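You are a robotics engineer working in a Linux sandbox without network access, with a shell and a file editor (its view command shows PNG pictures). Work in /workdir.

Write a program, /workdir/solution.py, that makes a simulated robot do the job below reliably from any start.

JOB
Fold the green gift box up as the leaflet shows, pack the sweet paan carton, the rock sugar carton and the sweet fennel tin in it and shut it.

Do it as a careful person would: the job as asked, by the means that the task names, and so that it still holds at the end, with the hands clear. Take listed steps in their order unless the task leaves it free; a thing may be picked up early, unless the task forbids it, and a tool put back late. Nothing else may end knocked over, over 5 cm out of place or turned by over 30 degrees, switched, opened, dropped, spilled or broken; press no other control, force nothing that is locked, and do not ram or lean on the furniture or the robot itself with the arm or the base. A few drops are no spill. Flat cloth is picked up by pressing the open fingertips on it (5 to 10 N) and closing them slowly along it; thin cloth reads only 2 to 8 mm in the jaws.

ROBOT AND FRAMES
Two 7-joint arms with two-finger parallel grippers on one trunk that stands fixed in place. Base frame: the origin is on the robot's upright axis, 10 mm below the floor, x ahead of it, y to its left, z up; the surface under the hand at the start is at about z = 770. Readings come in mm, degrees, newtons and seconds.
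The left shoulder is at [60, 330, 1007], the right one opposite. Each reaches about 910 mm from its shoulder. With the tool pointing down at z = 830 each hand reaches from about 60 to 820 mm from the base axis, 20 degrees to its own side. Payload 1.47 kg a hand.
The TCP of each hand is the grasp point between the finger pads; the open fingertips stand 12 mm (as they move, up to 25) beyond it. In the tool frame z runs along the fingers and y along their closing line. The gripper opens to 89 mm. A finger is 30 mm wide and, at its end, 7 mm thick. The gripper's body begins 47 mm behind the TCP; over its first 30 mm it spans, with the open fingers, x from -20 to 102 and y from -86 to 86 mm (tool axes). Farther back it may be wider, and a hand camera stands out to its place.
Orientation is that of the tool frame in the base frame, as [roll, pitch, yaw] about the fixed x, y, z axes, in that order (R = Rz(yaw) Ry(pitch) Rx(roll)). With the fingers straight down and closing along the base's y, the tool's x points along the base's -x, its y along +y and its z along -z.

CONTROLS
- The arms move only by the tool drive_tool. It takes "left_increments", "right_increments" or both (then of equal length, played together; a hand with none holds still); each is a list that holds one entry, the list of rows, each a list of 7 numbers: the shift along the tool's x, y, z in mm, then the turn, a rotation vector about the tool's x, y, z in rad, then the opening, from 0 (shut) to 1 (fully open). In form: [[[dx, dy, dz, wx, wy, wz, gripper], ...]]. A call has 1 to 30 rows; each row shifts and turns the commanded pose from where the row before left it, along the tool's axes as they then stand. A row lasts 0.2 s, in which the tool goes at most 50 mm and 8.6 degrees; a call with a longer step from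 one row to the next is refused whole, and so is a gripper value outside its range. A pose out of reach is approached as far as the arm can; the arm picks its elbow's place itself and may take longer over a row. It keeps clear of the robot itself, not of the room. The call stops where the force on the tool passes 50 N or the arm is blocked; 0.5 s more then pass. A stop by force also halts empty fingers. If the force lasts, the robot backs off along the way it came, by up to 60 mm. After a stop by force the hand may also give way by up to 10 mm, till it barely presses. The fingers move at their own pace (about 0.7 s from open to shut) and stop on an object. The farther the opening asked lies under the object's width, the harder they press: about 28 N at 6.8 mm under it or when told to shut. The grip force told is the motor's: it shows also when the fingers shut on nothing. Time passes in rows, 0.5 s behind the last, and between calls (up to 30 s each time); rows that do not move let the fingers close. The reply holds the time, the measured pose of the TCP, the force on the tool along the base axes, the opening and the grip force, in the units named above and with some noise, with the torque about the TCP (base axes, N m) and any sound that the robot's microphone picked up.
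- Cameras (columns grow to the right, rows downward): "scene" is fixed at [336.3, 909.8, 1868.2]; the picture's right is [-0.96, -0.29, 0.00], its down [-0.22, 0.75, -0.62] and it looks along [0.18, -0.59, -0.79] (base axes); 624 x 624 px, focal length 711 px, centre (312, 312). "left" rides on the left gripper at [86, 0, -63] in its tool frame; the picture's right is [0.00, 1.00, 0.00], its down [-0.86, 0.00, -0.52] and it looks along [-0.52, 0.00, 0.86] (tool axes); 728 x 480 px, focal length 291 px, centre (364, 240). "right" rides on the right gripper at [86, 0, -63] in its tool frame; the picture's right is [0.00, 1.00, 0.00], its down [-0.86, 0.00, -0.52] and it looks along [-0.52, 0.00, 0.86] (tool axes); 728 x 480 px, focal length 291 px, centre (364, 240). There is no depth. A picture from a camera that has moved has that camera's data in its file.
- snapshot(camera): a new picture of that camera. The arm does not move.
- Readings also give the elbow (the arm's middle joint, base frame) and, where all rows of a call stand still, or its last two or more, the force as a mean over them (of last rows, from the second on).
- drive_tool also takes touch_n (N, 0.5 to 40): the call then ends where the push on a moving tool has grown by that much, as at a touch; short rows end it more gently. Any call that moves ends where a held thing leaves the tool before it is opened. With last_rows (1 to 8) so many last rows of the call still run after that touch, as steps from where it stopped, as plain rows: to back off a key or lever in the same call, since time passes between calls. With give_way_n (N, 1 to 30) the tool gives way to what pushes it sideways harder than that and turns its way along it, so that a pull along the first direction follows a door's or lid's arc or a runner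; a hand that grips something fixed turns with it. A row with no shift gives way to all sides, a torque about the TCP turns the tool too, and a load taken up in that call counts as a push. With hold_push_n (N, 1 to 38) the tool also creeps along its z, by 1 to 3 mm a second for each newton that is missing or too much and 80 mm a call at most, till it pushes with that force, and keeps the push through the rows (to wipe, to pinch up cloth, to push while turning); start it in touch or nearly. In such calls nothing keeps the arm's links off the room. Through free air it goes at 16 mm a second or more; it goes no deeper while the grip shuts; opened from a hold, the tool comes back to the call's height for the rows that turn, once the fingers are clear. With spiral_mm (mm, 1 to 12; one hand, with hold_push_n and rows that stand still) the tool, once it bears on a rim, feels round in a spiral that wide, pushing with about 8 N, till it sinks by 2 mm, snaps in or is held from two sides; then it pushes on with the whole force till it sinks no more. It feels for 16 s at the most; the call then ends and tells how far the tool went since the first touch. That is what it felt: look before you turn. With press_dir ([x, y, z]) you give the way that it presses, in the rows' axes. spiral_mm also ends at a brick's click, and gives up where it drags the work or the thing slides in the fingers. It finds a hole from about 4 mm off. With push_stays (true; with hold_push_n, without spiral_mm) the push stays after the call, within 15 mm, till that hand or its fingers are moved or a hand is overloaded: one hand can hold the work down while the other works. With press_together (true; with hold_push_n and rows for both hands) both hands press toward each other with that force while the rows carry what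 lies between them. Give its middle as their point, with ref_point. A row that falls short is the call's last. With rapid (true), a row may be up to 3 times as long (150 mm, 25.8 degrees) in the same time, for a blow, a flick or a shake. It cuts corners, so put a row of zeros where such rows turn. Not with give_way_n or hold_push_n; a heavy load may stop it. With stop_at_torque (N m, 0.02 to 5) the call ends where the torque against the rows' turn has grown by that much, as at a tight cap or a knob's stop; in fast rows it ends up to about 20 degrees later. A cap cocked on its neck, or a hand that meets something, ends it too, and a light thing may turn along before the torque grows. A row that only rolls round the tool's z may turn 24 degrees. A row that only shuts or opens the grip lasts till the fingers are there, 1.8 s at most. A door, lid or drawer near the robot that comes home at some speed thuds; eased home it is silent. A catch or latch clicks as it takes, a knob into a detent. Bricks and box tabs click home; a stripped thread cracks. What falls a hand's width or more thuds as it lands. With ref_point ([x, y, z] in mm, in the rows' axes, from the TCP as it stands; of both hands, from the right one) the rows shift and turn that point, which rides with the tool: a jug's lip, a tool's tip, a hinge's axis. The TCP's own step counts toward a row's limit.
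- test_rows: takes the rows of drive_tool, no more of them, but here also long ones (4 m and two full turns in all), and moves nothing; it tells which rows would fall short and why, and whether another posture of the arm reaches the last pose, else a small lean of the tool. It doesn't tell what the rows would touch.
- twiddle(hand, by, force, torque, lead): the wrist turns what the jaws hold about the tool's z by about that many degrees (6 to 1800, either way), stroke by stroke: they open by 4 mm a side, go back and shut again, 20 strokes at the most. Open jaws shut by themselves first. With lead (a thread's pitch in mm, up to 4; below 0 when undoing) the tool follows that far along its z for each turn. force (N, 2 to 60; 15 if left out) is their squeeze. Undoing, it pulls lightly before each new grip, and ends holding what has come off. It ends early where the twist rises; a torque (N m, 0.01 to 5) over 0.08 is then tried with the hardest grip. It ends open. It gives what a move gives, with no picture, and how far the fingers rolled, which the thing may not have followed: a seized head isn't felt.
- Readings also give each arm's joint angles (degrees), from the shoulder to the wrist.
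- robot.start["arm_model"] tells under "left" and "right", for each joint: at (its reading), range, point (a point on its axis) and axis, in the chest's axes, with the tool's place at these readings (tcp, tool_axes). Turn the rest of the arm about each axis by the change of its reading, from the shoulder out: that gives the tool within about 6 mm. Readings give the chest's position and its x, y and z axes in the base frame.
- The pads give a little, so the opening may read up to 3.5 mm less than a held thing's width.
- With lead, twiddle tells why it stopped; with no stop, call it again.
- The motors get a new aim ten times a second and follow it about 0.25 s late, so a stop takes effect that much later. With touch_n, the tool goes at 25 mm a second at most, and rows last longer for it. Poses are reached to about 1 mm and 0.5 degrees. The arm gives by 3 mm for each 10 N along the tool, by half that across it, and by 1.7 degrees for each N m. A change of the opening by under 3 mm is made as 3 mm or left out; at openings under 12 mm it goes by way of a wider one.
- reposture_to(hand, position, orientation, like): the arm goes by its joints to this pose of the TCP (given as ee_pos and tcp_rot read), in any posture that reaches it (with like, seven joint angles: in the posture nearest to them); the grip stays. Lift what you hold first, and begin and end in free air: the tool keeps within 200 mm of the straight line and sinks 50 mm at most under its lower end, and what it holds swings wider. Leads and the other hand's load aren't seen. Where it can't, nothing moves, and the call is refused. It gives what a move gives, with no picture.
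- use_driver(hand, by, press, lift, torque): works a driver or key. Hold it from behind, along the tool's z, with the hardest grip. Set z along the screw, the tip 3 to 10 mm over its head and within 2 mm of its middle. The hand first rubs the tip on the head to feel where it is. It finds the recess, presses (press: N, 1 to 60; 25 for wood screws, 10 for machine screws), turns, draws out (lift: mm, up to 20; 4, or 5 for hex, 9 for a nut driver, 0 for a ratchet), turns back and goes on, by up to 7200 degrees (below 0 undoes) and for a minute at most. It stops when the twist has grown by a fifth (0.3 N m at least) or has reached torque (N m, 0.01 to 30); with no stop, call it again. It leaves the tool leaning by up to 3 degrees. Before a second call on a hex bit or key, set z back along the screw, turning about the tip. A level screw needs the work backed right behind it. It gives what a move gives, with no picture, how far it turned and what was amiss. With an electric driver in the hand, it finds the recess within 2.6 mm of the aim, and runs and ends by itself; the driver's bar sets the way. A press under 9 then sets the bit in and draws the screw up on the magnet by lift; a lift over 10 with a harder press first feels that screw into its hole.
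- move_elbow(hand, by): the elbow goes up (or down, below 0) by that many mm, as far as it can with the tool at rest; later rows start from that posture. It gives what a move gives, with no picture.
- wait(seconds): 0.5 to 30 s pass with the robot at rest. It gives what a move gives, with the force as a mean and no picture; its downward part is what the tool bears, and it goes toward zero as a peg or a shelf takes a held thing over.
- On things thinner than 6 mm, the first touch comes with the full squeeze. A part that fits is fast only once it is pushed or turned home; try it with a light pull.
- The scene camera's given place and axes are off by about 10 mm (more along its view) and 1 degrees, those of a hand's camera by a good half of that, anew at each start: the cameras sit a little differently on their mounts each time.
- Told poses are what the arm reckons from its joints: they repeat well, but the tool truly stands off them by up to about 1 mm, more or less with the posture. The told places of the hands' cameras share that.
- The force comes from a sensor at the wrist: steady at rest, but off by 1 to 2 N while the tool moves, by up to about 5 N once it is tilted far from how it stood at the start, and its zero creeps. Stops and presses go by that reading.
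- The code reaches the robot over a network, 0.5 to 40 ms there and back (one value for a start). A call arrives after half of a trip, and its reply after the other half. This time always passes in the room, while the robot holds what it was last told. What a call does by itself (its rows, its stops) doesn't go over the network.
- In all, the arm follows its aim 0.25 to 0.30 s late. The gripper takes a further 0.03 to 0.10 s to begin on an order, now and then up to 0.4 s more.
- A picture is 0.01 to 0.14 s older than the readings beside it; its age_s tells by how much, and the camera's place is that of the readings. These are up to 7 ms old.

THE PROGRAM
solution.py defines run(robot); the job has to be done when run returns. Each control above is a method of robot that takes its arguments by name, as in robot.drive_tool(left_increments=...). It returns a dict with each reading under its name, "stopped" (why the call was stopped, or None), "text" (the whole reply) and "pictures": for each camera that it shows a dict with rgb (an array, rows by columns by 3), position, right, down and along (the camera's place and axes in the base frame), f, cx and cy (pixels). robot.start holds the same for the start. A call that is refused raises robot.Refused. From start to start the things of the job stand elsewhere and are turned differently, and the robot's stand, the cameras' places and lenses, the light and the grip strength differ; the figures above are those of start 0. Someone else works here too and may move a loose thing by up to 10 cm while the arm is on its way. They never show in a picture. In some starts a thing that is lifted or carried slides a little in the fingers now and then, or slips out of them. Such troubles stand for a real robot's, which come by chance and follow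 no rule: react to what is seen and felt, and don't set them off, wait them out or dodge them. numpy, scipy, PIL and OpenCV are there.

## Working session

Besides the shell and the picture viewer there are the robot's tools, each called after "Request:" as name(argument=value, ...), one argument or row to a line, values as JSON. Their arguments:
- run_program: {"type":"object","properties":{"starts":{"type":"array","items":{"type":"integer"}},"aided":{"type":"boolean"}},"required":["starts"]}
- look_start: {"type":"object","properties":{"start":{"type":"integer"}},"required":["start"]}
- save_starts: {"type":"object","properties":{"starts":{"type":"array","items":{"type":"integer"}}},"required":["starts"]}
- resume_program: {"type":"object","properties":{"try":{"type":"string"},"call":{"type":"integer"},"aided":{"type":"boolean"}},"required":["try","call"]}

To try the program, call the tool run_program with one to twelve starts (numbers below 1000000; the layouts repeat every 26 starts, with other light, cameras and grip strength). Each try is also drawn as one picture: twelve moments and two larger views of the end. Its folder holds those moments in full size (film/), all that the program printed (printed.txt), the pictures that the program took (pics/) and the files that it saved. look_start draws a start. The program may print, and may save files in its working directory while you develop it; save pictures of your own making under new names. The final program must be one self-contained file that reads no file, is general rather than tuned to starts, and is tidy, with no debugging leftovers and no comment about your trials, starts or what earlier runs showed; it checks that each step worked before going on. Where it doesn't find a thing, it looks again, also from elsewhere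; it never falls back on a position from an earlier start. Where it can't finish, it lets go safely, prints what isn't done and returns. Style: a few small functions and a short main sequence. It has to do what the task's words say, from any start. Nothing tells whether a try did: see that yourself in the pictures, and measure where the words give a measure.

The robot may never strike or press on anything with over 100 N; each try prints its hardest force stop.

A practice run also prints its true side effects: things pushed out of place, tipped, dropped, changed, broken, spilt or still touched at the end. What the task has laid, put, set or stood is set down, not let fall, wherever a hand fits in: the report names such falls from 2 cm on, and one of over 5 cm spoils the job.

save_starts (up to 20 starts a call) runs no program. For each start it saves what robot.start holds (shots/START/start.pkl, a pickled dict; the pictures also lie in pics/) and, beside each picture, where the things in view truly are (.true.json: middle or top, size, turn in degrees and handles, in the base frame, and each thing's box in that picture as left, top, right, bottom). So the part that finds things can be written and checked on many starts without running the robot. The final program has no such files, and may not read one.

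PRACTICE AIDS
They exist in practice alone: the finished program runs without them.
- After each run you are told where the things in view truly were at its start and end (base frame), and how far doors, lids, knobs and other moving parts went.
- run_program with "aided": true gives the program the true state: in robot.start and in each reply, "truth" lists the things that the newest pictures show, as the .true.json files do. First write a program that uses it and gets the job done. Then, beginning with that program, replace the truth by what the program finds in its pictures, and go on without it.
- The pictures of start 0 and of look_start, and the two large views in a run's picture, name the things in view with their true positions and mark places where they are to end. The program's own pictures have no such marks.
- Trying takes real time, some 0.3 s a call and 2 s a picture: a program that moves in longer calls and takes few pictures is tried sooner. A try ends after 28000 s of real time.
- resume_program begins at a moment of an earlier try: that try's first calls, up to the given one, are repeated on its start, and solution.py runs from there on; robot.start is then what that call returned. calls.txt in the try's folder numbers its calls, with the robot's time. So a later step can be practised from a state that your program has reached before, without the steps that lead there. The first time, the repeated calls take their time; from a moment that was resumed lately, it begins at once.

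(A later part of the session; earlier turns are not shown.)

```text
truly, at the end (base frame, mm): green gift box middle [501.0, 126.0, 765.0], turned 10.0 degrees; green gift box inside top [501.0, 128.0, 767.0], turned 10.0 degrees; green gift box wall top middle [513.0, 58.0, 814.0], turned to 91.8 degrees (shut 90.0, open 0.0); green gift box front wall middle [514.0, 55.0, 790.0], turned to 89.4 degrees (shut 90.0, open 0.0); green gift box inner wall middle [512.0, 62.0, 790.0], turned to 87.3 degrees (shut 90.0, open 0.0); green gift box lid flap middle [512.0, 67.0, 792.0], turned to 86.0 degrees (shut 90.0, open 0.0); green gift box back wall middle [489.0, 198.0, 790.0], turned to 87.5 degrees (shut 90.0, open 0.0); green gift box right front ear middle [565.0, 67.0, 790.0], turned to 89.6 degrees (shut 90.0, open 0.0); green gift box lid middle [500.0, 133.0, 813.0], turned to 93.6 degrees (shut 90.0, open 0.0); green gift box left lid wing middle [424.0, 117.0, 794.0], turned to 88.6 degrees (shut 90.0, open 0.0); green gift box left side middle [421.0, 112.0, 790.0], turned to 89.6 degrees (shut 90.0, open 0.0); sweets board middle [573.0, -192.0, 768.0], turned -107.0 degrees; green gift box right lid wing middle [577.0, 143.0, 794.0], turned to 89.9 degrees (shut 90.0, open 0.0); green gift box right side middle [582.0, 140.0, 790.0], turned to 89.8 degrees (shut 90.0, open 0.0); fresh betel leaf middle [782.0, 548.0, 768.0], its own corners [[759.0, 491.0, 768.0], [816.0, 499.0, 768.0], [783.0, 614.0, 768.0], [780.0, 613.0, 768.0]], 100% lying open; steel cup of fennel seeds middle [859.0, -154.0, 784.0], turned -89.0 degrees
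truly, parts that move: green gift box inner wall turns from 90 (shut) to 0 (open) degrees: 0 at the start, 0 to 122.6 on the way, 87.3 at the end; green gift box wall top turns from 90 (shut) to 0 (open) degrees: -0 at the start, -0 to 94.1 on the way, 91.8 at the end; green gift box front wall turns from 90 (shut) to 0 (open) degrees: -0 at the start, -0 to 90.6 on the way, 89.4 at the end; green gift box left front ear turns from 90 (shut) to 0 (open) degrees: -0 at the start, -32.2 to 167.7 on the way, 89.6 at the end; green gift box right front ear turns from 90 (shut) to 0 (open) degrees: -0 at the start, -36 to 166.8 on the way, 89.6 at the end; green gift box left side turns from 90 (shut) to 0 (open) degrees: -0 at the start, -0 to 147.9 on the way, 89.6 at the end; green gift box right side turns from 90 (shut) to 0 (open) degrees: -0 at the start, -0 to 148.8 on the way, 89.8 at the end; green gift box back wall turns from 90 (shut) to 0 (open) degrees: -0 at the start, -1 to 90.6 on the way, 87.5 at the end
The gift box is folded, packed and shut.

start 206: the program ran to its end; ended at 676 s after 346 calls; force stops 0; side effects: none; picture: runs/073_start206/film.png
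truly, at the start (base frame, mm): green gift box middle [575.0, 242.0, 766.0], turned -66.0 degrees; sweet paan carton middle [514.0, -218.0, 783.0], turned 48.0 degrees; green gift box inside top [577.0, 242.0, 767.0], turned -66.0 degrees; rock sugar carton middle [564.0, -285.0, 782.0], turned 48.0 degrees; sweet fennel tin middle [629.0, -198.0, 782.0], turned 48.0 degrees; green gift box inner wall middle [436.0, 181.0, 766.0], turned to 0.0 degrees (shut 90.0, open 0.0); green gift box wall top middle [461.0, 192.0, 766.0], turned to -0.0 degrees (shut 90.0, open 0.0); green gift box front wall middle [487.0, 203.0, 766.0], turned to -0.0 degrees (shut 90.0, open 0.0); green gift box left front ear middle [443.0, 300.0, 766.0], turned to -0.0 degrees (shut 90.0, open 0.0); green gift box right front ear middle [528.0, 106.0, 766.0], turned to -0.0 degrees (shut 90.0, open 0.0); sweets board middle [567.0, -219.0, 768.0], turned 48.0 degrees; green gift box left side middle [533.0, 339.0, 766.0], turned to -0.0 degrees (shut 90.0, open 0.0); green gift box right side middle [617.0, 144.0, 766.0], turned to -0.0 degrees (shut 90.0, open 0.0); green gift box back wall middle [663.0, 280.0, 766.0], turned to -0.0 degrees (shut 90.0, open 0.0); green gift box left back ear middle [620.0, 377.0, 766.0], turned to 0.0 degrees (shut 90.0, open 0.0); green gift box right back ear middle [705.0, 183.0, 766.0], turned to 0.0 degrees (shut 90.0, open 0.0)
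truly, at the end (base frame, mm): green gift box inside top [479.0, 148.0, 767.0], turned 10.0 degrees; green gift box wall top middle [491.0, 79.0, 815.0], turned to 91.5 degrees (shut 90.0, open 0.0); green gift box front wall middle [492.0, 76.0, 791.0], turned to 89.4 degrees (shut 90.0, open 0.0); green gift box lid flap middle [490.0, 87.0, 794.0], turned to 86.6 degrees (shut 90.0, open 0.0); green gift box inner wall middle [491.0, 83.0, 791.0], turned to 87.7 degrees (shut 90.0, open 0.0); green gift box back wall middle [467.0, 218.0, 791.0], turned to 87.4 degrees (shut 90.0, open 0.0); green gift box right front ear middle [543.0, 88.0, 791.0], turned to 89.6 degrees (shut 90.0, open 0.0); green gift box lid middle [478.0, 153.0, 814.0], turned to 93.0 degrees (shut 90.0, open 0.0); green gift box left lid wing middle [403.0, 137.0, 796.0], turned to 90.9 degrees (shut 90.0, open 0.0); green gift box left side middle [399.0, 132.0, 791.0], turned to 89.5 degrees (shut 90.0, open 0.0); green gift box right lid wing middle [555.0, 164.0, 796.0], turned to 88.5 degrees (shut 90.0, open 0.0); green gift box right side middle [560.0, 161.0, 791.0], turned to 89.8 degrees (shut 90.0, open 0.0); sweets board middle [567.0, -219.0, 768.0], turned 47.0 degrees; steel cup of fennel seeds middle [858.0, -30.0, 784.0], turned -83.0 degrees
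truly, parts that move: green gift box inner wall turns from 90 (shut) to 0 (open) degrees: 0 at the start, 0 to 121.6 on the way, 87.7 at the end; green gift box wall top turns from 90 (shut) to 0 (open) degrees: -0 at the start, -0 to 93.1 on the way, 91.5 at the end; green gift box front wall turns from 90 (shut) to 0 (open) degrees: -0 at the start, -0 to 90.6 on the way, 89.4 at the end; green gift box left front ear turns from 90 (shut) to 0 (open) degrees: -0 at the start, -40.5 to 167.9 on the way, 89.6 at the end; green gift box right front ear turns from 90 (shut) to 0 (open) degrees: -0 at the start, -31.6 to 167.4 on the way, 89.6 at the end; green gift box left side turns from 90 (shut) to 0 (open) degrees: -0 at the start, -0 to 149.8 on the way, 89.5 at the end; green gift box right side turns from 90 (shut) to 0 (open) degrees: -0 at the start, -0 to 147.7 on the way, 89.8 at the end; green gift box back wall turns from 90 (shut) to 0 (open) degrees: -0 at the start, -0.8 to 90.5 on the way, 87.4 at the end
The gift box is folded, packed and shut.

start 207: the program ran to its end; ended at 677 s after 348 calls; force stops 0; side effects: none; picture: runs/073_start207/film.png
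truly, at the start (base frame, mm): green gift box middle [603.0, 228.0, 770.0], turned 34.0 degrees; sweet paan carton middle [587.0, -192.0, 787.0], turned 156.0 degrees; green gift box inside top [602.0, 230.0, 772.0], turned 34.0 degrees; rock sugar carton middle [635.0, -124.0, 787.0], turned 156.0 degrees; sweet fennel tin middle [532.0, -88.0, 787.0], turned 156.0 degrees; sweets board middle [572.0, -142.0, 773.0], turned 156.0 degrees; green gift box left back ear middle [462.0, 249.0, 770.0], turned to 0.0 degrees (shut 90.0, open 0.0); green gift box left side middle [514.0, 169.0, 770.0], turned to -0.0 degrees (shut 90.0, open 0.0); green gift box left lid wing middle [418.0, 334.0, 770.0], turned to 0.0 degrees (shut 90.0, open 0.0); green gift box left front ear middle [569.0, 88.0, 770.0], turned to -0.0 degrees (shut 90.0, open 0.0); green gift box back wall middle [549.0, 308.0, 770.0], turned to -0.0 degrees (shut 90.0, open 0.0); green gift box lid middle [499.0, 384.0, 770.0], turned to 0.0 degrees (shut 90.0, open 0.0)
truly, at the end (base frame, mm): green gift box middle [480.0, 145.0, 770.0], turned 10.0 degrees; green gift box inside top [480.0, 147.0, 772.0], turned 10.0 degrees; green gift box wall top middle [492.0, 78.0, 819.0], turned to 94.4 degrees (shut 90.0, open 0.0); green gift box front wall middle [493.0, 75.0, 795.0], turned to 89.4 degrees (shut 90.0, open 0.0); green gift box inner wall middle [491.0, 82.0, 795.0], turned to 84.8 degrees (shut 90.0, open 0.0); green gift box lid flap middle [491.0, 86.0, 795.0], turned to 85.5 degrees (shut 90.0, open 0.0); green gift box back wall middle [467.0, 217.0, 795.0], turned to 87.5 degrees (shut 90.0, open 0.0); green gift box right front ear middle [544.0, 87.0, 795.0], turned to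 89.6 degrees (shut 90.0, open 0.0); green gift box lid middle [479.0, 152.0, 817.0], turned to 94.1 degrees (shut 90.0, open 0.0); green gift box left lid wing middle [403.0, 136.0, 799.0], turned to 90.5 degrees (shut 90.0, open 0.0); green gift box left side middle [400.0, 131.0, 795.0], turned to 89.7 degrees (shut 90.0, open 0.0); sweets board middle [572.0, -142.0, 773.0], turned 156.0 degrees; green gift box right lid wing middle [555.0, 164.0, 799.0], turned to 89.2 degrees (shut 90.0, open 0.0); green gift box right side middle [560.0, 160.0, 795.0], turned to 89.7 degrees (shut 90.0, open 0.0); fresh betel leaf middle [723.0, 615.0, 773.0], its own corners [[705.0, 556.0, 773.0], [762.0, 569.0, 773.0], [720.0, 680.0, 773.0], [717.0, 680.0, 773.0]], 100% lying open; steel cup of fennel seeds middle [858.0, -79.0, 789.0], turned -84.0 degrees
truly, parts that move: green gift box left back ear turns from 90 (shut) to 0 (open) degrees: 0 at the start, -30.3 to 168.8 on the way, 89.4 at the end; green gift box left side turns from 90 (shut) to 0 (open) degrees: -0 at the start, -0 to 147.4 on the way, 89.7 at the end; green gift box left lid wing turns from 90 (shut) to 0 (open) degrees: 0 at the start, 0 to 162.6 on the way, 90.5 at the end; green gift box left front ear turns from 90 (shut) to 0 (open) degrees: -0 at the start, -30.4 to 167.2 on the way, 89.6 at the end; green gift box back wall turns from 90 (shut) to 0 (open) degrees: -0 at the start, -0.8 to 90.5 on the way, 87.5 at the end; green gift box lid turns from 90 (shut) to 0 (open) degrees: 0 at the start, -0.5 to 94.1 on the way, 94.1 at the end; green gift box right back ear turns from 90 (shut) to 0 (open) degrees: 0 at the start, -26.2 to 166.6 on the way, 89.6 at the end; green gift box right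 side turns from 90 (shut) to 0 (open) degrees: -0 at the start, -0 to 145.7 on the way, 89.7 at the end
The gift box is folded, packed and shut.

start 208: the program ran to its end; ended at 672 s after 363 calls; force stops 0; side effects: none; picture: runs/073_start208/film.png
truly, at the start (base frame, mm): green gift box middle [576.0, 217.0, 771.0], turned 59.0 degrees; sweet paan carton middle [433.0, -111.0, 788.0], turned 23.0 degrees; green gift box inside top [574.0, 218.0, 773.0], turned 59.0 degrees; rock sugar carton middle [451.0, -192.0, 788.0], turned 23.0 degrees; sweet fennel tin middle [547.0, -142.0, 788.0], turned 23.0 degrees; sweets board middle [481.0, -134.0, 774.0], turned 23.0 degrees; green gift box left lid wing middle [363.0, 232.0, 771.0], turned to 0.0 degrees (shut 90.0, open 0.0); green gift box left back ear middle [439.0, 174.0, 771.0], turned to 0.0 degrees (shut 90.0, open 0.0); green gift box lid middle [415.0, 312.0, 771.0], turned to -0.0 degrees (shut 90.0, open 0.0); green gift box back wall middle [493.0, 266.0, 771.0], turned to -0.0 degrees (shut 90.0, open 0.0); green gift box lid flap middle [340.0, 356.0, 771.0], turned to 0.0 degrees (shut 90.0, open 0.0); green gift box left side middle [521.0, 125.0, 771.0], turned to -0.0 degrees (shut 90.0, open 0.0); green gift box right lid wing middle [461.0, 396.0, 771.0], turned to 0.0 degrees (shut 90.0, open 0.0); green gift box right back ear middle [547.0, 357.0, 771.0], turned to 0.0 degrees (shut 90.0, open 0.0); side plate middle [671.0, -372.0, 780.0], turned -95.0 degrees; green gift box right side middle [630.0, 308.0, 771.0], turned to -0.0 degrees (shut 90.0, open 0.0)
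truly, at the end (base frame, mm): green gift box inside top [476.0, 148.0, 773.0], turned 10.0 degrees; green gift box wall top middle [488.0, 79.0, 820.0], turned to 90.9 degrees (shut 90.0, open 0.0); green gift box front wall middle [489.0, 76.0, 796.0], turned to 89.4 degrees (shut 90.0, open 0.0); green gift box lid flap middle [487.0, 87.0, 801.0], turned to 87.2 degrees (shut 90.0, open 0.0); green gift box inner wall middle [488.0, 83.0, 796.0], turned to 88.3 degrees (shut 90.0, open 0.0); green gift box back wall middle [463.0, 218.0, 796.0], turned to 87.4 degrees (shut 90.0, open 0.0); sweets board middle [480.0, -128.0, 774.0], turned 24.0 degrees; green gift box right front ear middle [540.0, 88.0, 796.0], turned to 89.6 degrees (shut 90.0, open 0.0); green gift box lid middle [475.0, 154.0, 821.0], turned to 92.3 degrees (shut 90.0, open 0.0); green gift box left lid wing middle [399.0, 137.0, 802.0], turned to 89.5 degrees (shut 90.0, open 0.0); green gift box left side middle [396.0, 132.0, 796.0], turned to 89.4 degrees (shut 90.0, open 0.0); green gift box right lid wing middle [552.0, 164.0, 802.0], turned to 88.2 degrees (shut 90.0, open 0.0); green gift box right side middle [556.0, 161.0, 796.0], turned to 89.8 degrees (shut 90.0, open 0.0)
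truly, parts that move: green gift box left lid wing turns from 90 (shut) to 0 (open) degrees: 0 at the start, 0 to 161.8 on the way, 89.5 at the end; green gift box left back ear turns from 90 (shut) to 0 (open) degrees: 0 at the start, -29.7 to 168 on the way, 89.4 at the end; green gift box lid turns from 90 (shut) to 0 (open) degrees: -0 at the start, -0.3 to 92.3 on the way, 92.3 at the end; green gift box back wall turns from 90 (shut) to 0 (open) degrees: -0 at the start, -0.6 to 90.5 on the way, 87.4 at the end; green gift box lid flap turns from 90 (shut) to 0 (open) degrees: 0 at the start, 0 to 100.1 on the way, 87.2 at the end; green gift box left side turns from 90 (shut) to 0 (open) degrees: -0 at the start, -0 to 147.3 on the way, 89.4 at the end; green gift box right lid wing turns from 90 (shut) to 0 (open) degrees: 0 at the start, 0 to 159 on the way, 88.2 at the end; green gift box right back ear turns from 90 (shut) to 0 (open) degrees: 0 at the start, -27.9 to 166.4 on the way, 89.4 at the end
The gift box is folded, packed and shut.

start 210: the program ran to its end; ended at 732 s after 372 calls; force stops 0; side effects: none; picture: runs/073_start210/film.png
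truly, at the start (base frame, mm): green gift box middle [552.0, 244.0, 764.0], turned -177.0 degrees; sweet paan carton middle [480.0, -248.0, 781.0], turned 130.0 degrees; green gift box inside top [552.0, 242.0, 766.0], turned -177.0 degrees; rock sugar carton middle [552.0, -207.0, 781.0], turned 130.0 degrees; sweet fennel tin middle [475.0, -131.0, 781.0], turned 130.0 degrees; sweets board middle [488.0, -196.0, 767.0], turned 130.0 degrees; green gift box lid flap middle [565.0, -30.0, 764.0], turned to 0.0 degrees (shut 90.0, open 0.0); green gift box right lid wing middle [466.0, 49.0, 764.0], turned to 0.0 degrees (shut 90.0, open 0.0); green gift box right side middle [446.0, 239.0, 764.0], turned to -0.0 degrees (shut 90.0, open 0.0); green gift box right back ear middle [451.0, 143.0, 764.0], turned to 0.0 degrees (shut 90.0, open 0.0); green gift box right front ear middle [442.0, 336.0, 764.0], turned to -0.0 degrees (shut 90.0, open 0.0); green gift box lid middle [561.0, 57.0, 764.0], turned to 0.0 degrees (shut 90.0, open 0.0); green gift box back wall middle [557.0, 148.0, 764.0], turned to -0.0 degrees (shut 90.0, open 0.0); green gift box front wall middle [548.0, 340.0, 764.0], turned to -0.0 degrees (shut 90.0, open 0.0); green gift box wall top middle [546.0, 368.0, 764.0], turned to -0.0 degrees (shut 90.0, open 0.0); green gift box inner wall middle [545.0, 395.0, 764.0], turned to 0.0 degrees (shut 90.0, open 0.0)
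truly, at the end (base frame, mm): green gift box middle [478.0, 147.0, 764.0], turned 10.0 degrees; green gift box inside top [478.0, 149.0, 766.0], turned 10.0 degrees; green gift box wall top middle [490.0, 80.0, 813.0], turned to 91.5 degrees (shut 90.0, open 0.0); green gift box lid flap middle [488.0, 88.0, 795.0], turned to 87.6 degrees (shut 90.0, open 0.0); green gift box front wall middle [490.0, 77.0, 789.0], turned to 89.4 degrees (shut 90.0, open 0.0); green gift box inner wall middle [489.0, 84.0, 789.0], turned to 87.6 degrees (shut 90.0, open 0.0); green gift box back wall middle [465.0, 219.0, 789.0], turned to 87.3 degrees (shut 90.0, open 0.0); green gift box right front ear middle [541.0, 89.0, 789.0], turned to 89.6 degrees (shut 90.0, open 0.0); green gift box lid middle [477.0, 155.0, 814.0], turned to 91.8 degrees (shut 90.0, open 0.0); green gift box left lid wing middle [402.0, 138.0, 796.0], turned to 91.0 degrees (shut 90.0, open 0.0); green gift box left side middle [397.0, 133.0, 789.0], turned to 89.5 degrees (shut 90.0, open 0.0); sweets board middle [488.0, -196.0, 767.0], turned 130.0 degrees; green gift box right lid wing middle [553.0, 165.0, 796.0], turned to 88.9 degrees (shut 90.0, open 0.0); green gift box right side middle [558.0, 162.0, 789.0], turned to 89.9 degrees (shut 90.0, open 0.0); fresh betel leaf middle [725.0, 553.0, 767.0], its own corners [[701.0, 496.0, 767.0], [758.0, 502.0, 767.0], [728.0, 618.0, 767.0], [724.0, 618.0, 767.0]], 100% lying open; steel cup of fennel seeds middle [787.0, -152.0, 783.0], turned -90.0 degrees
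truly, parts that move: green gift box lid flap turns from 90 (shut) to 0 (open) degrees: 0 at the start, 0 to 103.1 on the way, 87.6 at the end; green gift box right lid wing turns from 90 (shut) to 0 (open) degrees: 0 at the start, 0 to 160.5 on the way, 88.9 at the end; green gift box right side turns from 90 (shut) to 0 (open) degrees: -0 at the start, -0 to 149.4 on the way, 89.9 at the end; green gift box right back ear turns from 90 (shut) to 0 (open) degrees: 0 at the start, -38.4 to 167.5 on the way, 89.4 at the end; green gift box right front ear turns from 90 (shut) to 0 (open) degrees: -0 at the start, -38.4 to 169.4 on the way, 89.6 at the end; green gift box lid turns from 90 (shut) to 0 (open) degrees: 0 at the start, -0.2 to 91.8 on the way, 91.8 at the end; green gift box back wall turns from 90 (shut) to 0 (open) degrees: -0 at the start, -0.9 to 90.5 on the way, 87.3 at the end; green gift box front wall turns from 90 (shut) to 0 (open) degrees: -0 at the start, -0 to 90.6 on the way, 89.4 at the end
The gift box is folded, packed and shut.

start 220: the program ran to its end; ended at 706 s after 367 calls; force stops 0; side effects: none; picture: runs/073_start220/film.png
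truly, at the start (base frame, mm): green gift box middle [584.0, 288.0, 753.0], turned 6.0 degrees; sweet paan carton middle [560.0, -171.0, 770.0], turned 152.0 degrees; green gift box inside top [583.0, 290.0, 755.0], turned 6.0 degrees; rock sugar carton middle [612.0, -105.0, 770.0], turned 152.0 degrees; sweet fennel tin middle [512.0, -63.0, 770.0], turned 152.0 degrees; green gift box left front ear middle [487.0, 181.0, 753.0], turned to -0.0 degrees (shut 90.0, open 0.0); green gift box left side middle [478.0, 278.0, 753.0], turned to -0.0 degrees (shut 90.0, open 0.0); green gift box front wall middle [593.0, 192.0, 753.0], turned to -0.0 degrees (shut 90.0, open 0.0); green gift box wall top middle [596.0, 164.0, 753.0], turned to -0.0 degrees (shut 90.0, open 0.0); green gift box inner wall middle [598.0, 137.0, 753.0], turned to 0.0 degrees (shut 90.0, open 0.0); green gift box left back ear middle [469.0, 373.0, 753.0], turned to 0.0 degrees (shut 90.0, open 0.0); sweets board middle [548.0, -119.0, 756.0], turned 152.0 degrees; green gift box back wall middle [574.0, 384.0, 753.0], turned to -0.0 degrees (shut 90.0, open 0.0); green gift box right front ear middle [699.0, 201.0, 753.0], turned to -0.0 degrees (shut 90.0, open 0.0); green gift box right side middle [689.0, 298.0, 753.0], turned to -0.0 degrees (shut 90.0, open 0.0); green gift box left lid wing middle [470.0, 468.0, 753.0], turned to 0.0 degrees (shut 90.0, open 0.0)
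truly, at the end (base frame, mm): green gift box middle [477.0, 145.0, 753.0], turned 10.0 degrees; green gift box inside top [477.0, 146.0, 755.0], turned 10.0 degrees; green gift box wall top middle [489.0, 77.0, 802.0], turned to 91.1 degrees (shut 90.0, open 0.0); green gift box front wall middle [490.0, 74.0, 778.0], turned to 89.4 degrees (shut 90.0, open 0.0); green gift box lid flap middle [488.0, 85.0, 781.0], turned to 86.5 degrees (shut 90.0, open 0.0); green gift box inner wall middle [489.0, 81.0, 778.0], turned to 88.0 degrees (shut 90.0, open 0.0); green gift box back wall middle [465.0, 216.0, 778.0], turned to 87.4 degrees (shut 90.0, open 0.0); green gift box right front ear middle [541.0, 86.0, 778.0], turned to 89.6 degrees (shut 90.0, open 0.0); sweets board middle [548.0, -119.0, 756.0], turned 152.0 degrees; green gift box lid middle [476.0, 152.0, 802.0], turned to 93.2 degrees (shut 90.0, open 0.0); green gift box left lid wing middle [401.0, 135.0, 783.0], turned to 88.9 degrees (shut 90.0, open 0.0); green gift box left side middle [397.0, 130.0, 778.0], turned to 89.4 degrees (shut 90.0, open 0.0); green gift box right lid wing middle [553.0, 162.0, 783.0], turned to 90.0 degrees (shut 90.0, open 0.0); green gift box right side middle [558.0, 159.0, 778.0], turned to 89.6 degrees (shut 90.0, open 0.0); steel cup of fennel seeds middle [810.0, -53.0, 772.0], turned -88.0 degrees
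truly, parts that move: green gift box left front ear turns from 90 (shut) to 0 (open) degrees: -0 at the start, -36.6 to 168.2 on the way, 89.6 at the end; green gift box left side turns from 90 (shut) to 0 (open) degrees: -0 at the start, -0 to 148.9 on the way, 89.4 at the end; green gift box front wall turns from 90 (shut) to 0 (open) degrees: -0 at the start, -0 to 90.6 on the way, 89.4 at the end; green gift box wall top turns from 90 (shut) to 0 (open) degrees: -0 at the start, -0 to 92.6 on the way, 91.1 at the end; green gift box inner wall turns from 90 (shut) to 0 (open) degrees: 0 at the start, 0 to 122.2 on the way, 88 at the end; green gift box left back ear turns from 90 (shut) to 0 (open) degrees: 0 at the start, -36.5 to 169.2 on the way, 89.4 at the end; green gift box back wall turns from 90 (shut) to 0 (open) degrees: -0 at the start, -1 to 90.5 on the way, 87.4 at the end; green gift box right front ear turns from 90 (shut) to 0 (open) degrees: -0 at the start, -27.4 to 167.6 on the way, 89.6 at the end
The gift box is folded, packed and shut.

start 231: the program ran to its end; ended at 731 s after 360 calls; force stops 0; side effects: none; picture: runs/073_start231/film.png
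truly, at the start (base frame, mm): green gift box middle [618.0, 381.0, 761.0], turned 29.0 degrees; sweet paan carton middle [564.0, 47.0, 778.0], turned -180.0 degrees; green gift box inside top [617.0, 383.0, 762.0], turned 29.0 degrees; rock sugar carton middle [578.0, 129.0, 777.0], turned -180.0 degrees; sweet fennel tin middle [470.0, 119.0, 777.0], turned -180.0 degrees; green gift box left lid wing middle [443.0, 503.0, 761.0], turned to 0.0 degrees (shut 90.0, open 0.0); green gift box left back ear middle [479.0, 415.0, 761.0], turned to 0.0 degrees (shut 90.0, open 0.0); green gift box lid middle [529.0, 546.0, 761.0], turned to 0.0 degrees (shut 90.0, open 0.0); green gift box back wall middle [572.0, 466.0, 761.0], turned to -0.0 degrees (shut 90.0, open 0.0); sweets board middle [528.0, 87.0, 763.0], turned -180.0 degrees; green gift box left side middle [525.0, 331.0, 761.0], turned to -0.0 degrees (shut 90.0, open 0.0); green gift box lid flap middle [487.0, 622.0, 761.0], turned to 0.0 degrees (shut 90.0, open 0.0); green gift box right lid wing middle [611.0, 594.0, 761.0], turned to 0.0 degrees (shut 90.0, open 0.0); green gift box right back ear middle [665.0, 516.0, 761.0], turned to 0.0 degrees (shut 90.0, open 0.0); green gift box left front ear middle [571.0, 245.0, 761.0], turned to -0.0 degrees (shut 90.0, open 0.0); green gift box front wall middle [664.0, 297.0, 761.0], turned to -0.0 degrees (shut 90.0, open 0.0)
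truly, at the end (base frame, mm): green gift box inside top [471.0, 268.0, 762.0], turned 0.0 degrees; green gift box wall top middle [471.0, 197.0, 810.0], turned to 91.1 degrees (shut 90.0, open 0.0); green gift box front wall middle [471.0, 194.0, 786.0], turned to 89.4 degrees (shut 90.0, open 0.0); green gift box lid flap middle [471.0, 206.0, 789.0], turned to 86.8 degrees (shut 90.0, open 0.0); green gift box inner wall middle [471.0, 201.0, 786.0], turned to 88.1 degrees (shut 90.0, open 0.0); sweets board middle [528.0, 87.0, 763.0], turned -180.0 degrees; green gift box back wall middle [471.0, 339.0, 786.0], turned to 87.4 degrees (shut 90.0, open 0.0); green gift box right back ear middle [525.0, 335.0, 786.0], turned to 89.4 degrees (shut 90.0, open 0.0); green gift box lid middle [471.0, 273.0, 810.0], turned to 92.8 degrees (shut 90.0, open 0.0); green gift box left lid wing middle [394.0, 270.0, 791.0], turned to 89.0 degrees (shut 90.0, open 0.0); green gift box left side middle [389.0, 266.0, 786.0], turned to 89.5 degrees (shut 90.0, open 0.0); green gift box right lid wing middle [549.0, 271.0, 791.0], turned to 87.8 degrees (shut 90.0, open 0.0); green gift box right side middle [553.0, 266.0, 786.0], turned to 89.7 degrees (shut 90.0, open 0.0); fresh betel leaf middle [754.0, 714.0, 764.0], its own corners [[732.0, 657.0, 764.0], [789.0, 665.0, 764.0], [755.0, 779.0, 764.0], [752.0, 779.0, 764.0]], 100% lying open; steel cup of fennel seeds middle [842.0, 12.0, 779.0], turned -88.0 degrees
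truly, parts that move: green gift box left lid wing turns from 90 (shut) to 0 (open) degrees: 0 at the start, 0 to 160.8 on the way, 89 at the end; green gift box left back ear turns from 90 (shut) to 0 (open) degrees: 0 at the start, -33.9 to 170.9 on the way, 89.4 at the end; green gift box lid turns from 90 (shut) to 0 (open) degrees: 0 at the start, -0.5 to 92.8 on the way, 92.8 at the end; green gift box back wall turns from 90 (shut) to 0 (open) degrees: -0 at the start, -0.8 to 90.5 on the way, 87.4 at the end; green gift box left side turns from 90 (shut) to 0 (open) degrees: -0 at the start, -0 to 148.3 on the way, 89.5 at the end; green gift box lid flap turns from 90 (shut) to 0 (open) degrees: 0 at the start, 0 to 102.5 on the way, 86.8 at the end; green gift box right lid wing turns from 90 (shut) to 0 (open) degrees: 0 at the start, 0 to 157.9 on the way, 87.8 at the end; green gift box right back ear turns from 90 (shut) to 0 (open) degrees: 0 at the start, -27.6 to 167.5 on the way, 89.4 at the end
The gift box is folded, packed and shut.
```

```bash
cd /workdir; cat tmp/ends.py; cat tmp/seq.py; python3 tmp/ends.py 073; python3 tmp/seq.py 073
```

```text
"""packed + shut views for every start of a run"""
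import sys, glob, numpy as np, cv2
tiles=[]
for d in sorted(glob.glob(f'runs/{int(sys.argv[1]):03d}_*')):
    L=sorted(glob.glob(d+'/pics/*_left.png')); R=sorted(glob.glob(d+'/pics/*_right.png'))
    a=cv2.imread(R[-2])[20:300,60:400]; b=cv2.imread(R[-1])[20:300,60:400]
    t=np.hstack([a,b]); t=cv2.resize(t,None,fx=.7,fy=.7,interpolation=cv2.INTER_AREA)
    cv2.putText(t,d.split('start')[1],(3,16),0,0.6,(0,255,255),2); tiles.append(t)
    print(d,len(L),len(R),open(d+'/printed.txt').read().strip().replace('\n',' / '))
while len(tiles)%3: tiles.append(tiles[0]*0)
cv2.imwrite('tmp/bm.png',np.vstack([np.hstack(tiles[i:i+3]) for i in range(0,len(tiles),3)]))
"""sequence of pictures: P = a pair (look), l/r = single"""
import sys,glob,os
for d in sorted(glob.glob(f'runs/{int(sys.argv[1]):03d}_*')):
    fs=[(int(os.path.basename(f)[:3]),os.path.basename(f)[4]) for f in sorted(glob.glob(d+'/pics/*t.png'))][2:]
    o='';i=0
    while i<len(fs):
        if i+1<len(fs) and fs[i][1]=='l' and fs[i+1]==(fs[i][0]+1,'r'): o+='P'; i+=2
        else: o+=f'{fs[i][1]}'+(str(fs[i][0]) if fs[i][0]>100 else ''); i+=1
    print(d[5:],o)
runs/073_start197 25 29 The gift box is folded, packed and shut.
runs/073_start199 22 26 The gift box is folded, packed and shut.
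runs/073_start200 21 25 The gift box is folded, packed and shut.
runs/073_start201 22 26 The gift box is folded, packed and shut.
runs/073_start203 23 27 The gift box is folded, packed and shut.
runs/073_start204 23 27 The gift box is folded, packed and shut.
runs/073_start206 23 27 The gift box is folded, packed and shut.
runs/073_start207 23 29 The gift box is folded, packed and shut.
runs/073_start208 23 29 The gift box is folded, packed and shut.
runs/073_start210 25 29 The gift box is folded, packed and shut.
runs/073_start220 25 31 The gift box is folded, packed and shut.
runs/073_start231 27 25 The gift box is folded, packed and shut.
073_start197 PlllrPPPPPPPPPPPPPPPPr345r348Pr364r367Pr383r386PP
073_start199 PlllrPPPPPPPPPPPPPr309r312Pr328r331Pr347r350PP
073_start200 PlllrPPPPPPPPPPPPr301r304Pr322r325Pr341r344PP
073_start201 PlllrPPPPPPPPPPPPPr309r312Pr328r331Pr347r350PP
073_start203 PlllrPPPPPPPPPPPPPPr326r329Pr345r348Pr364r367PP
073_start204 PlllrPPPPPPPPPPPPPPr322r325Pr341r344Pr360r363PP
073_start206 PlllrPPPPPPPPPPPPPPr317r321Pr337r340Pr356r359PP
073_start207 PlllrPPPPPPPPPPPPPr306r309Pr325r328Pr344r347Pr356r359PP
073_start208 PlllrPPPPPPPPPPPPPr318r321Pr334r338Pr353r357Pr372r375PP
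073_start210 PlllrPPPPPPPPPPPPPPPPr345r348Pr364r367Pr383r386PP
073_start220 PlllrPPPPPPPPPPPPPPPr329r332Pr340r344Pr359r362Pr378r381PP
073_start231 PlllrPPPPPPPPPPPPPPPr330l333Pr349l352Pr370l373PP
```

View /workdir/tmp/bm.png

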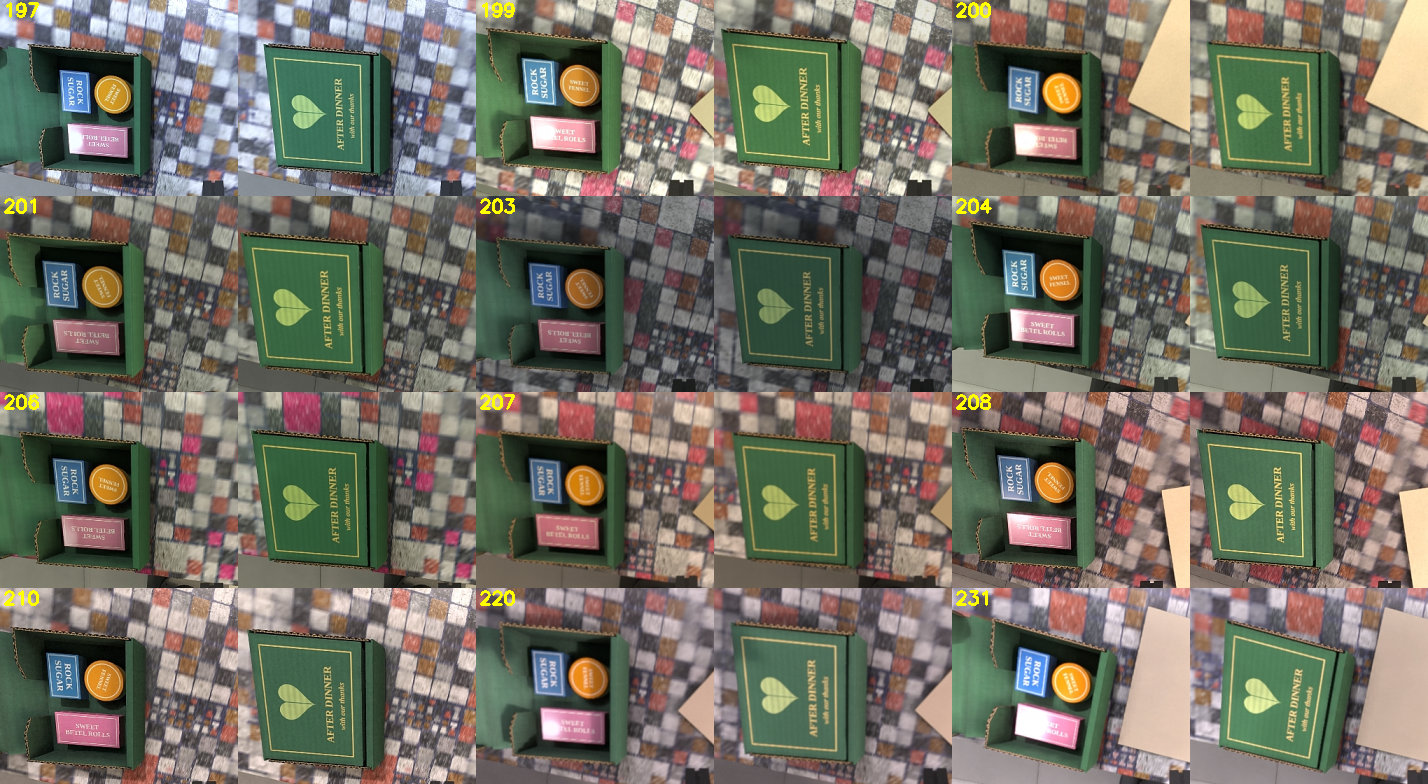

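```bash
cd /workdir && cat tmp/mo.py; python3 tmp/mo.py 073_start207:344,347,356,359 073_start208:318,321,333,334 073_start220:329,332,340,344; sed -n '1,3p' runs/073_start208/calls.txt; awk '$1>=272 && $1<=300' runs/073_start208/calls.txt | cut -c1-160
```

```text
import sys,glob,cv2,numpy as np
rows=[]
for spec in sys.argv[1:]:
    d,ns=spec.split(':'); r=[]
    for n in ns.split(','):
        f=glob.glob(f'runs/{d}/pics/{n}_*.png')[0]; t=cv2.resize(cv2.imread(f),None,fx=.5,fy=.5,interpolation=cv2.INTER_AREA)
        cv2.putText(t,d[9:]+' '+n,(3,16),0,0.5,(0,255,255),2); r.append(t)
    while len(r)<4: r.append(r[0]*0)
    rows.append(np.hstack(r))
cv2.imwrite('tmp/bm.png',np.vstack(rows))
1 4.2 s reposture_to
2 5.9 s drive_tool
3 9.6 s reposture_to
272 515.7 s snapshot
273 518.7 s drive_tool
274 518.8 s snapshot
275 520.7 s drive_tool
276 522.7 s drive_tool
277 522.7 s snapshot
278 525.3 s drive_tool
279 526.7 s drive_tool
280 528.0 s drive_tool
281 529.2 s drive_tool
282 530.9 s drive_tool
283 532.3 s drive_tool
284 533.6 s drive_tool
285 536.0 s drive_tool
286 537.6 s drive_tool
287 537.6 s snapshot
288 537.7 s snapshot
289 540.6 s drive_tool
290 540.7 s snapshot
291 542.6 s drive_tool
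292 544.8 s drive_tool
293 544.8 s snapshot
294 547.4 s drive_tool
295 548.8 s drive_tool
296 550.1 s drive_tool
297 551.5 s drive_tool
298 553.6 s drive_tool
299 557.0 s drive_tool
300 558.5 s drive_toolTraceback (most recent call last):
  File "/workdir/tmp/mo.py", line 6, in <module>
    f=glob.glob(f'runs/{d}/pics/{n}_*.png')[0]; t=cv2.resize(cv2.imread(f),None,fx=.5,fy=.5,interpolation=cv2.INTER_AREA)
      ~~~~~~~~~~~~~~~~~~~~~~~~~~~~~~~~~~~~~^^^
IndexError: list index out of range
```

View /workdir/tmp/bm.png

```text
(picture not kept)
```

```bash
cd /workdir && ls runs/073_start208/pics | tail -22 | tr '\n' ' '; python3 tmp/mo.py 073_start207:344,347,356,359 073_start208:318,321,334,338 073_start220:329,332,340,344
```

```text
351_right.json 351_right.png 353_right.json 353_right.png 357_right.json 357_right.png 369_left.json 369_left.png 370_right.json 370_right.png 372_right.json 372_right.png 375_right.json 375_right.png 388_left.json 388_left.png 389_right.json 389_right.png 410_left.json 410_left.png 411_right.json 411_right.png 
```

View /workdir/tmp/bm.png

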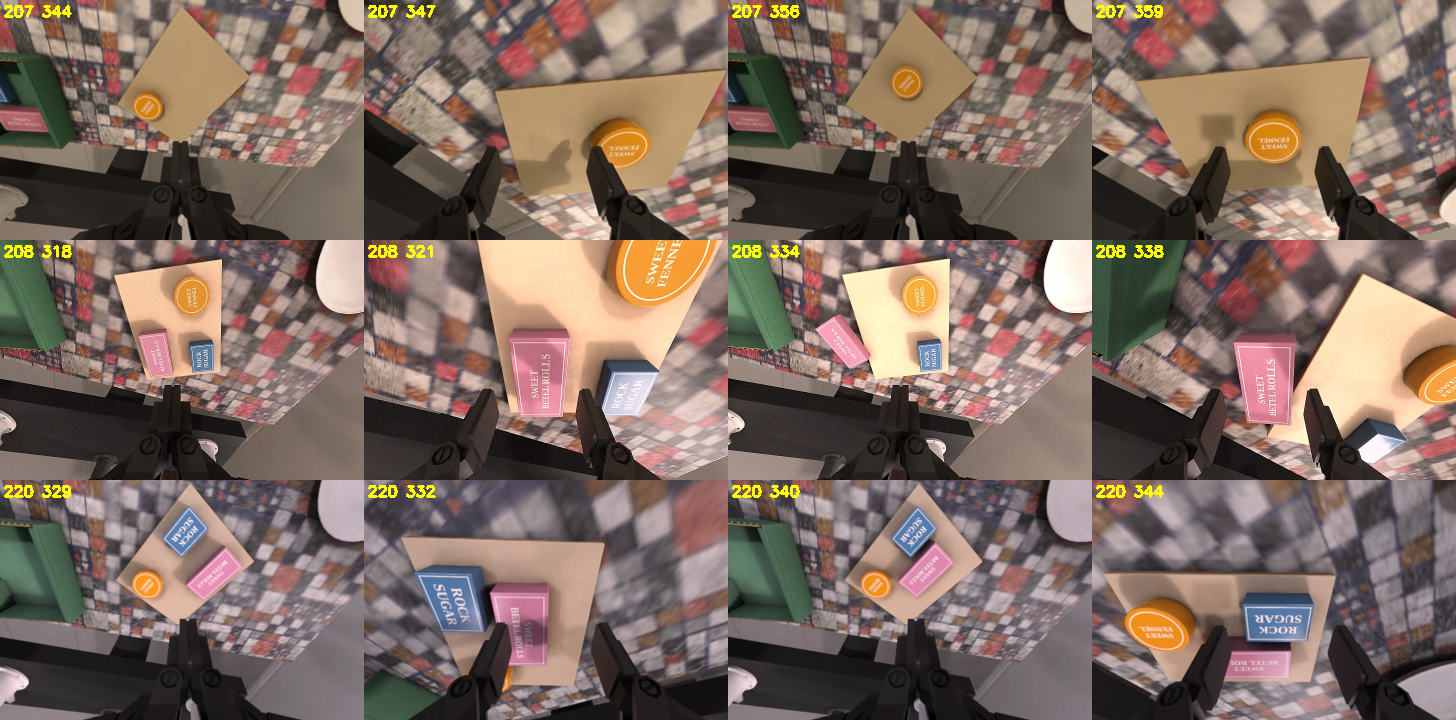

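View /workdir/runs/073_start208/film.png

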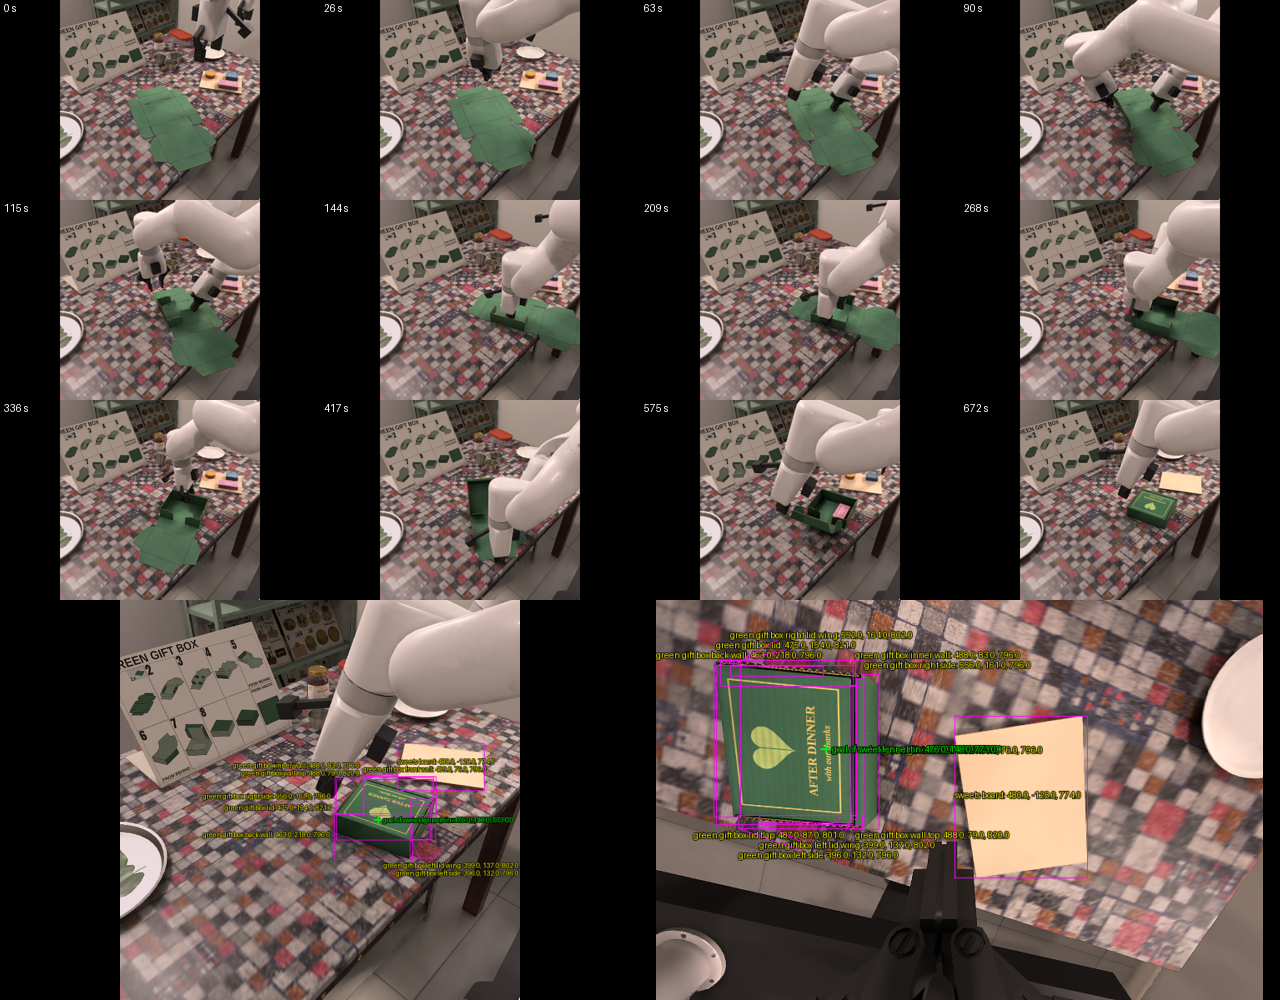

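```bash
cd /workdir && cmp solution.py keep/073/solution.py && echo same; grep -n "#" solution.py | cut -c1-150; grep -niE "truth|start [0-9]|run 0|trial|debug|pickle|open\(|imwrite|np\.load" solution.py; grep -n "^import\|^from" solution.py; awk '$1>=256 && $1<=272' runs/073_start208/calls.txt
```

```text
same
11:FULL = 88.9        # widest opening of the jaws
12:THICK = 5.7        # a finger's thickness at its end
13:WRIST = 247.0      # from the TCP back to the wrist
14:TABLE = 770.0      # the table's rough height, till it is felt
21:# ---------------------------------------------------------------- geometry
89:# ---------------------------------------------------------------- the hands
102:        self.mount = np.zeros(6)    # how the camera sits off its told place: shift and turn
103:        self.white = None           # the camera's colour cast
227:# ---------------------------------------------------------------- seeing
229:CELL = 4.0    # mesh of the plan, a grid of places on the table
272:        self.burnt = rgb[..., 0] > 0.97    # overexposed reds drift in hue
521:# ---------------------------------------------------------------- the work place
523:# What a step asks of the box's place, as points in the box's frame: where the two wrists go, what has to lie
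524:# over the table, and the rectangles (half width, front, back) that have to keep off the board.
641:# ---------------------------------------------------------------- folding
751:# ---------------------------------------------------------------- moving the box
856:# ---------------------------------------------------------------- the leaflet's steps
1051:# ---------------------------------------------------------------- packing and shutting
1226:# ---------------------------------------------------------------- the job
2:from collections import namedtuple
4:import cv2
5:import numpy as np
6:from scipy.ndimage import map_coordinates
7:from scipy.optimize import least_squares, minimize
8:from scipy.spatial.transform import Rotation
256 489.2 s drive_tool
257 491.2 s drive_tool
258 493.7 s drive_tool
259 495.9 s drive_tool
260 495.9 s snapshot
261 496.0 s snapshot
262 498.4 s drive_tool
263 502.1 s drive_tool
264 503.1 s drive_tool
265 503.8 s drive_tool
266 505.6 s drive_tool
267 508.8 s drive_tool
268 510.7 s drive_tool
269 513.9 s drive_tool
270 515.6 s drive_tool
271 515.7 s snapshot
272 515.7 s snapshot
```

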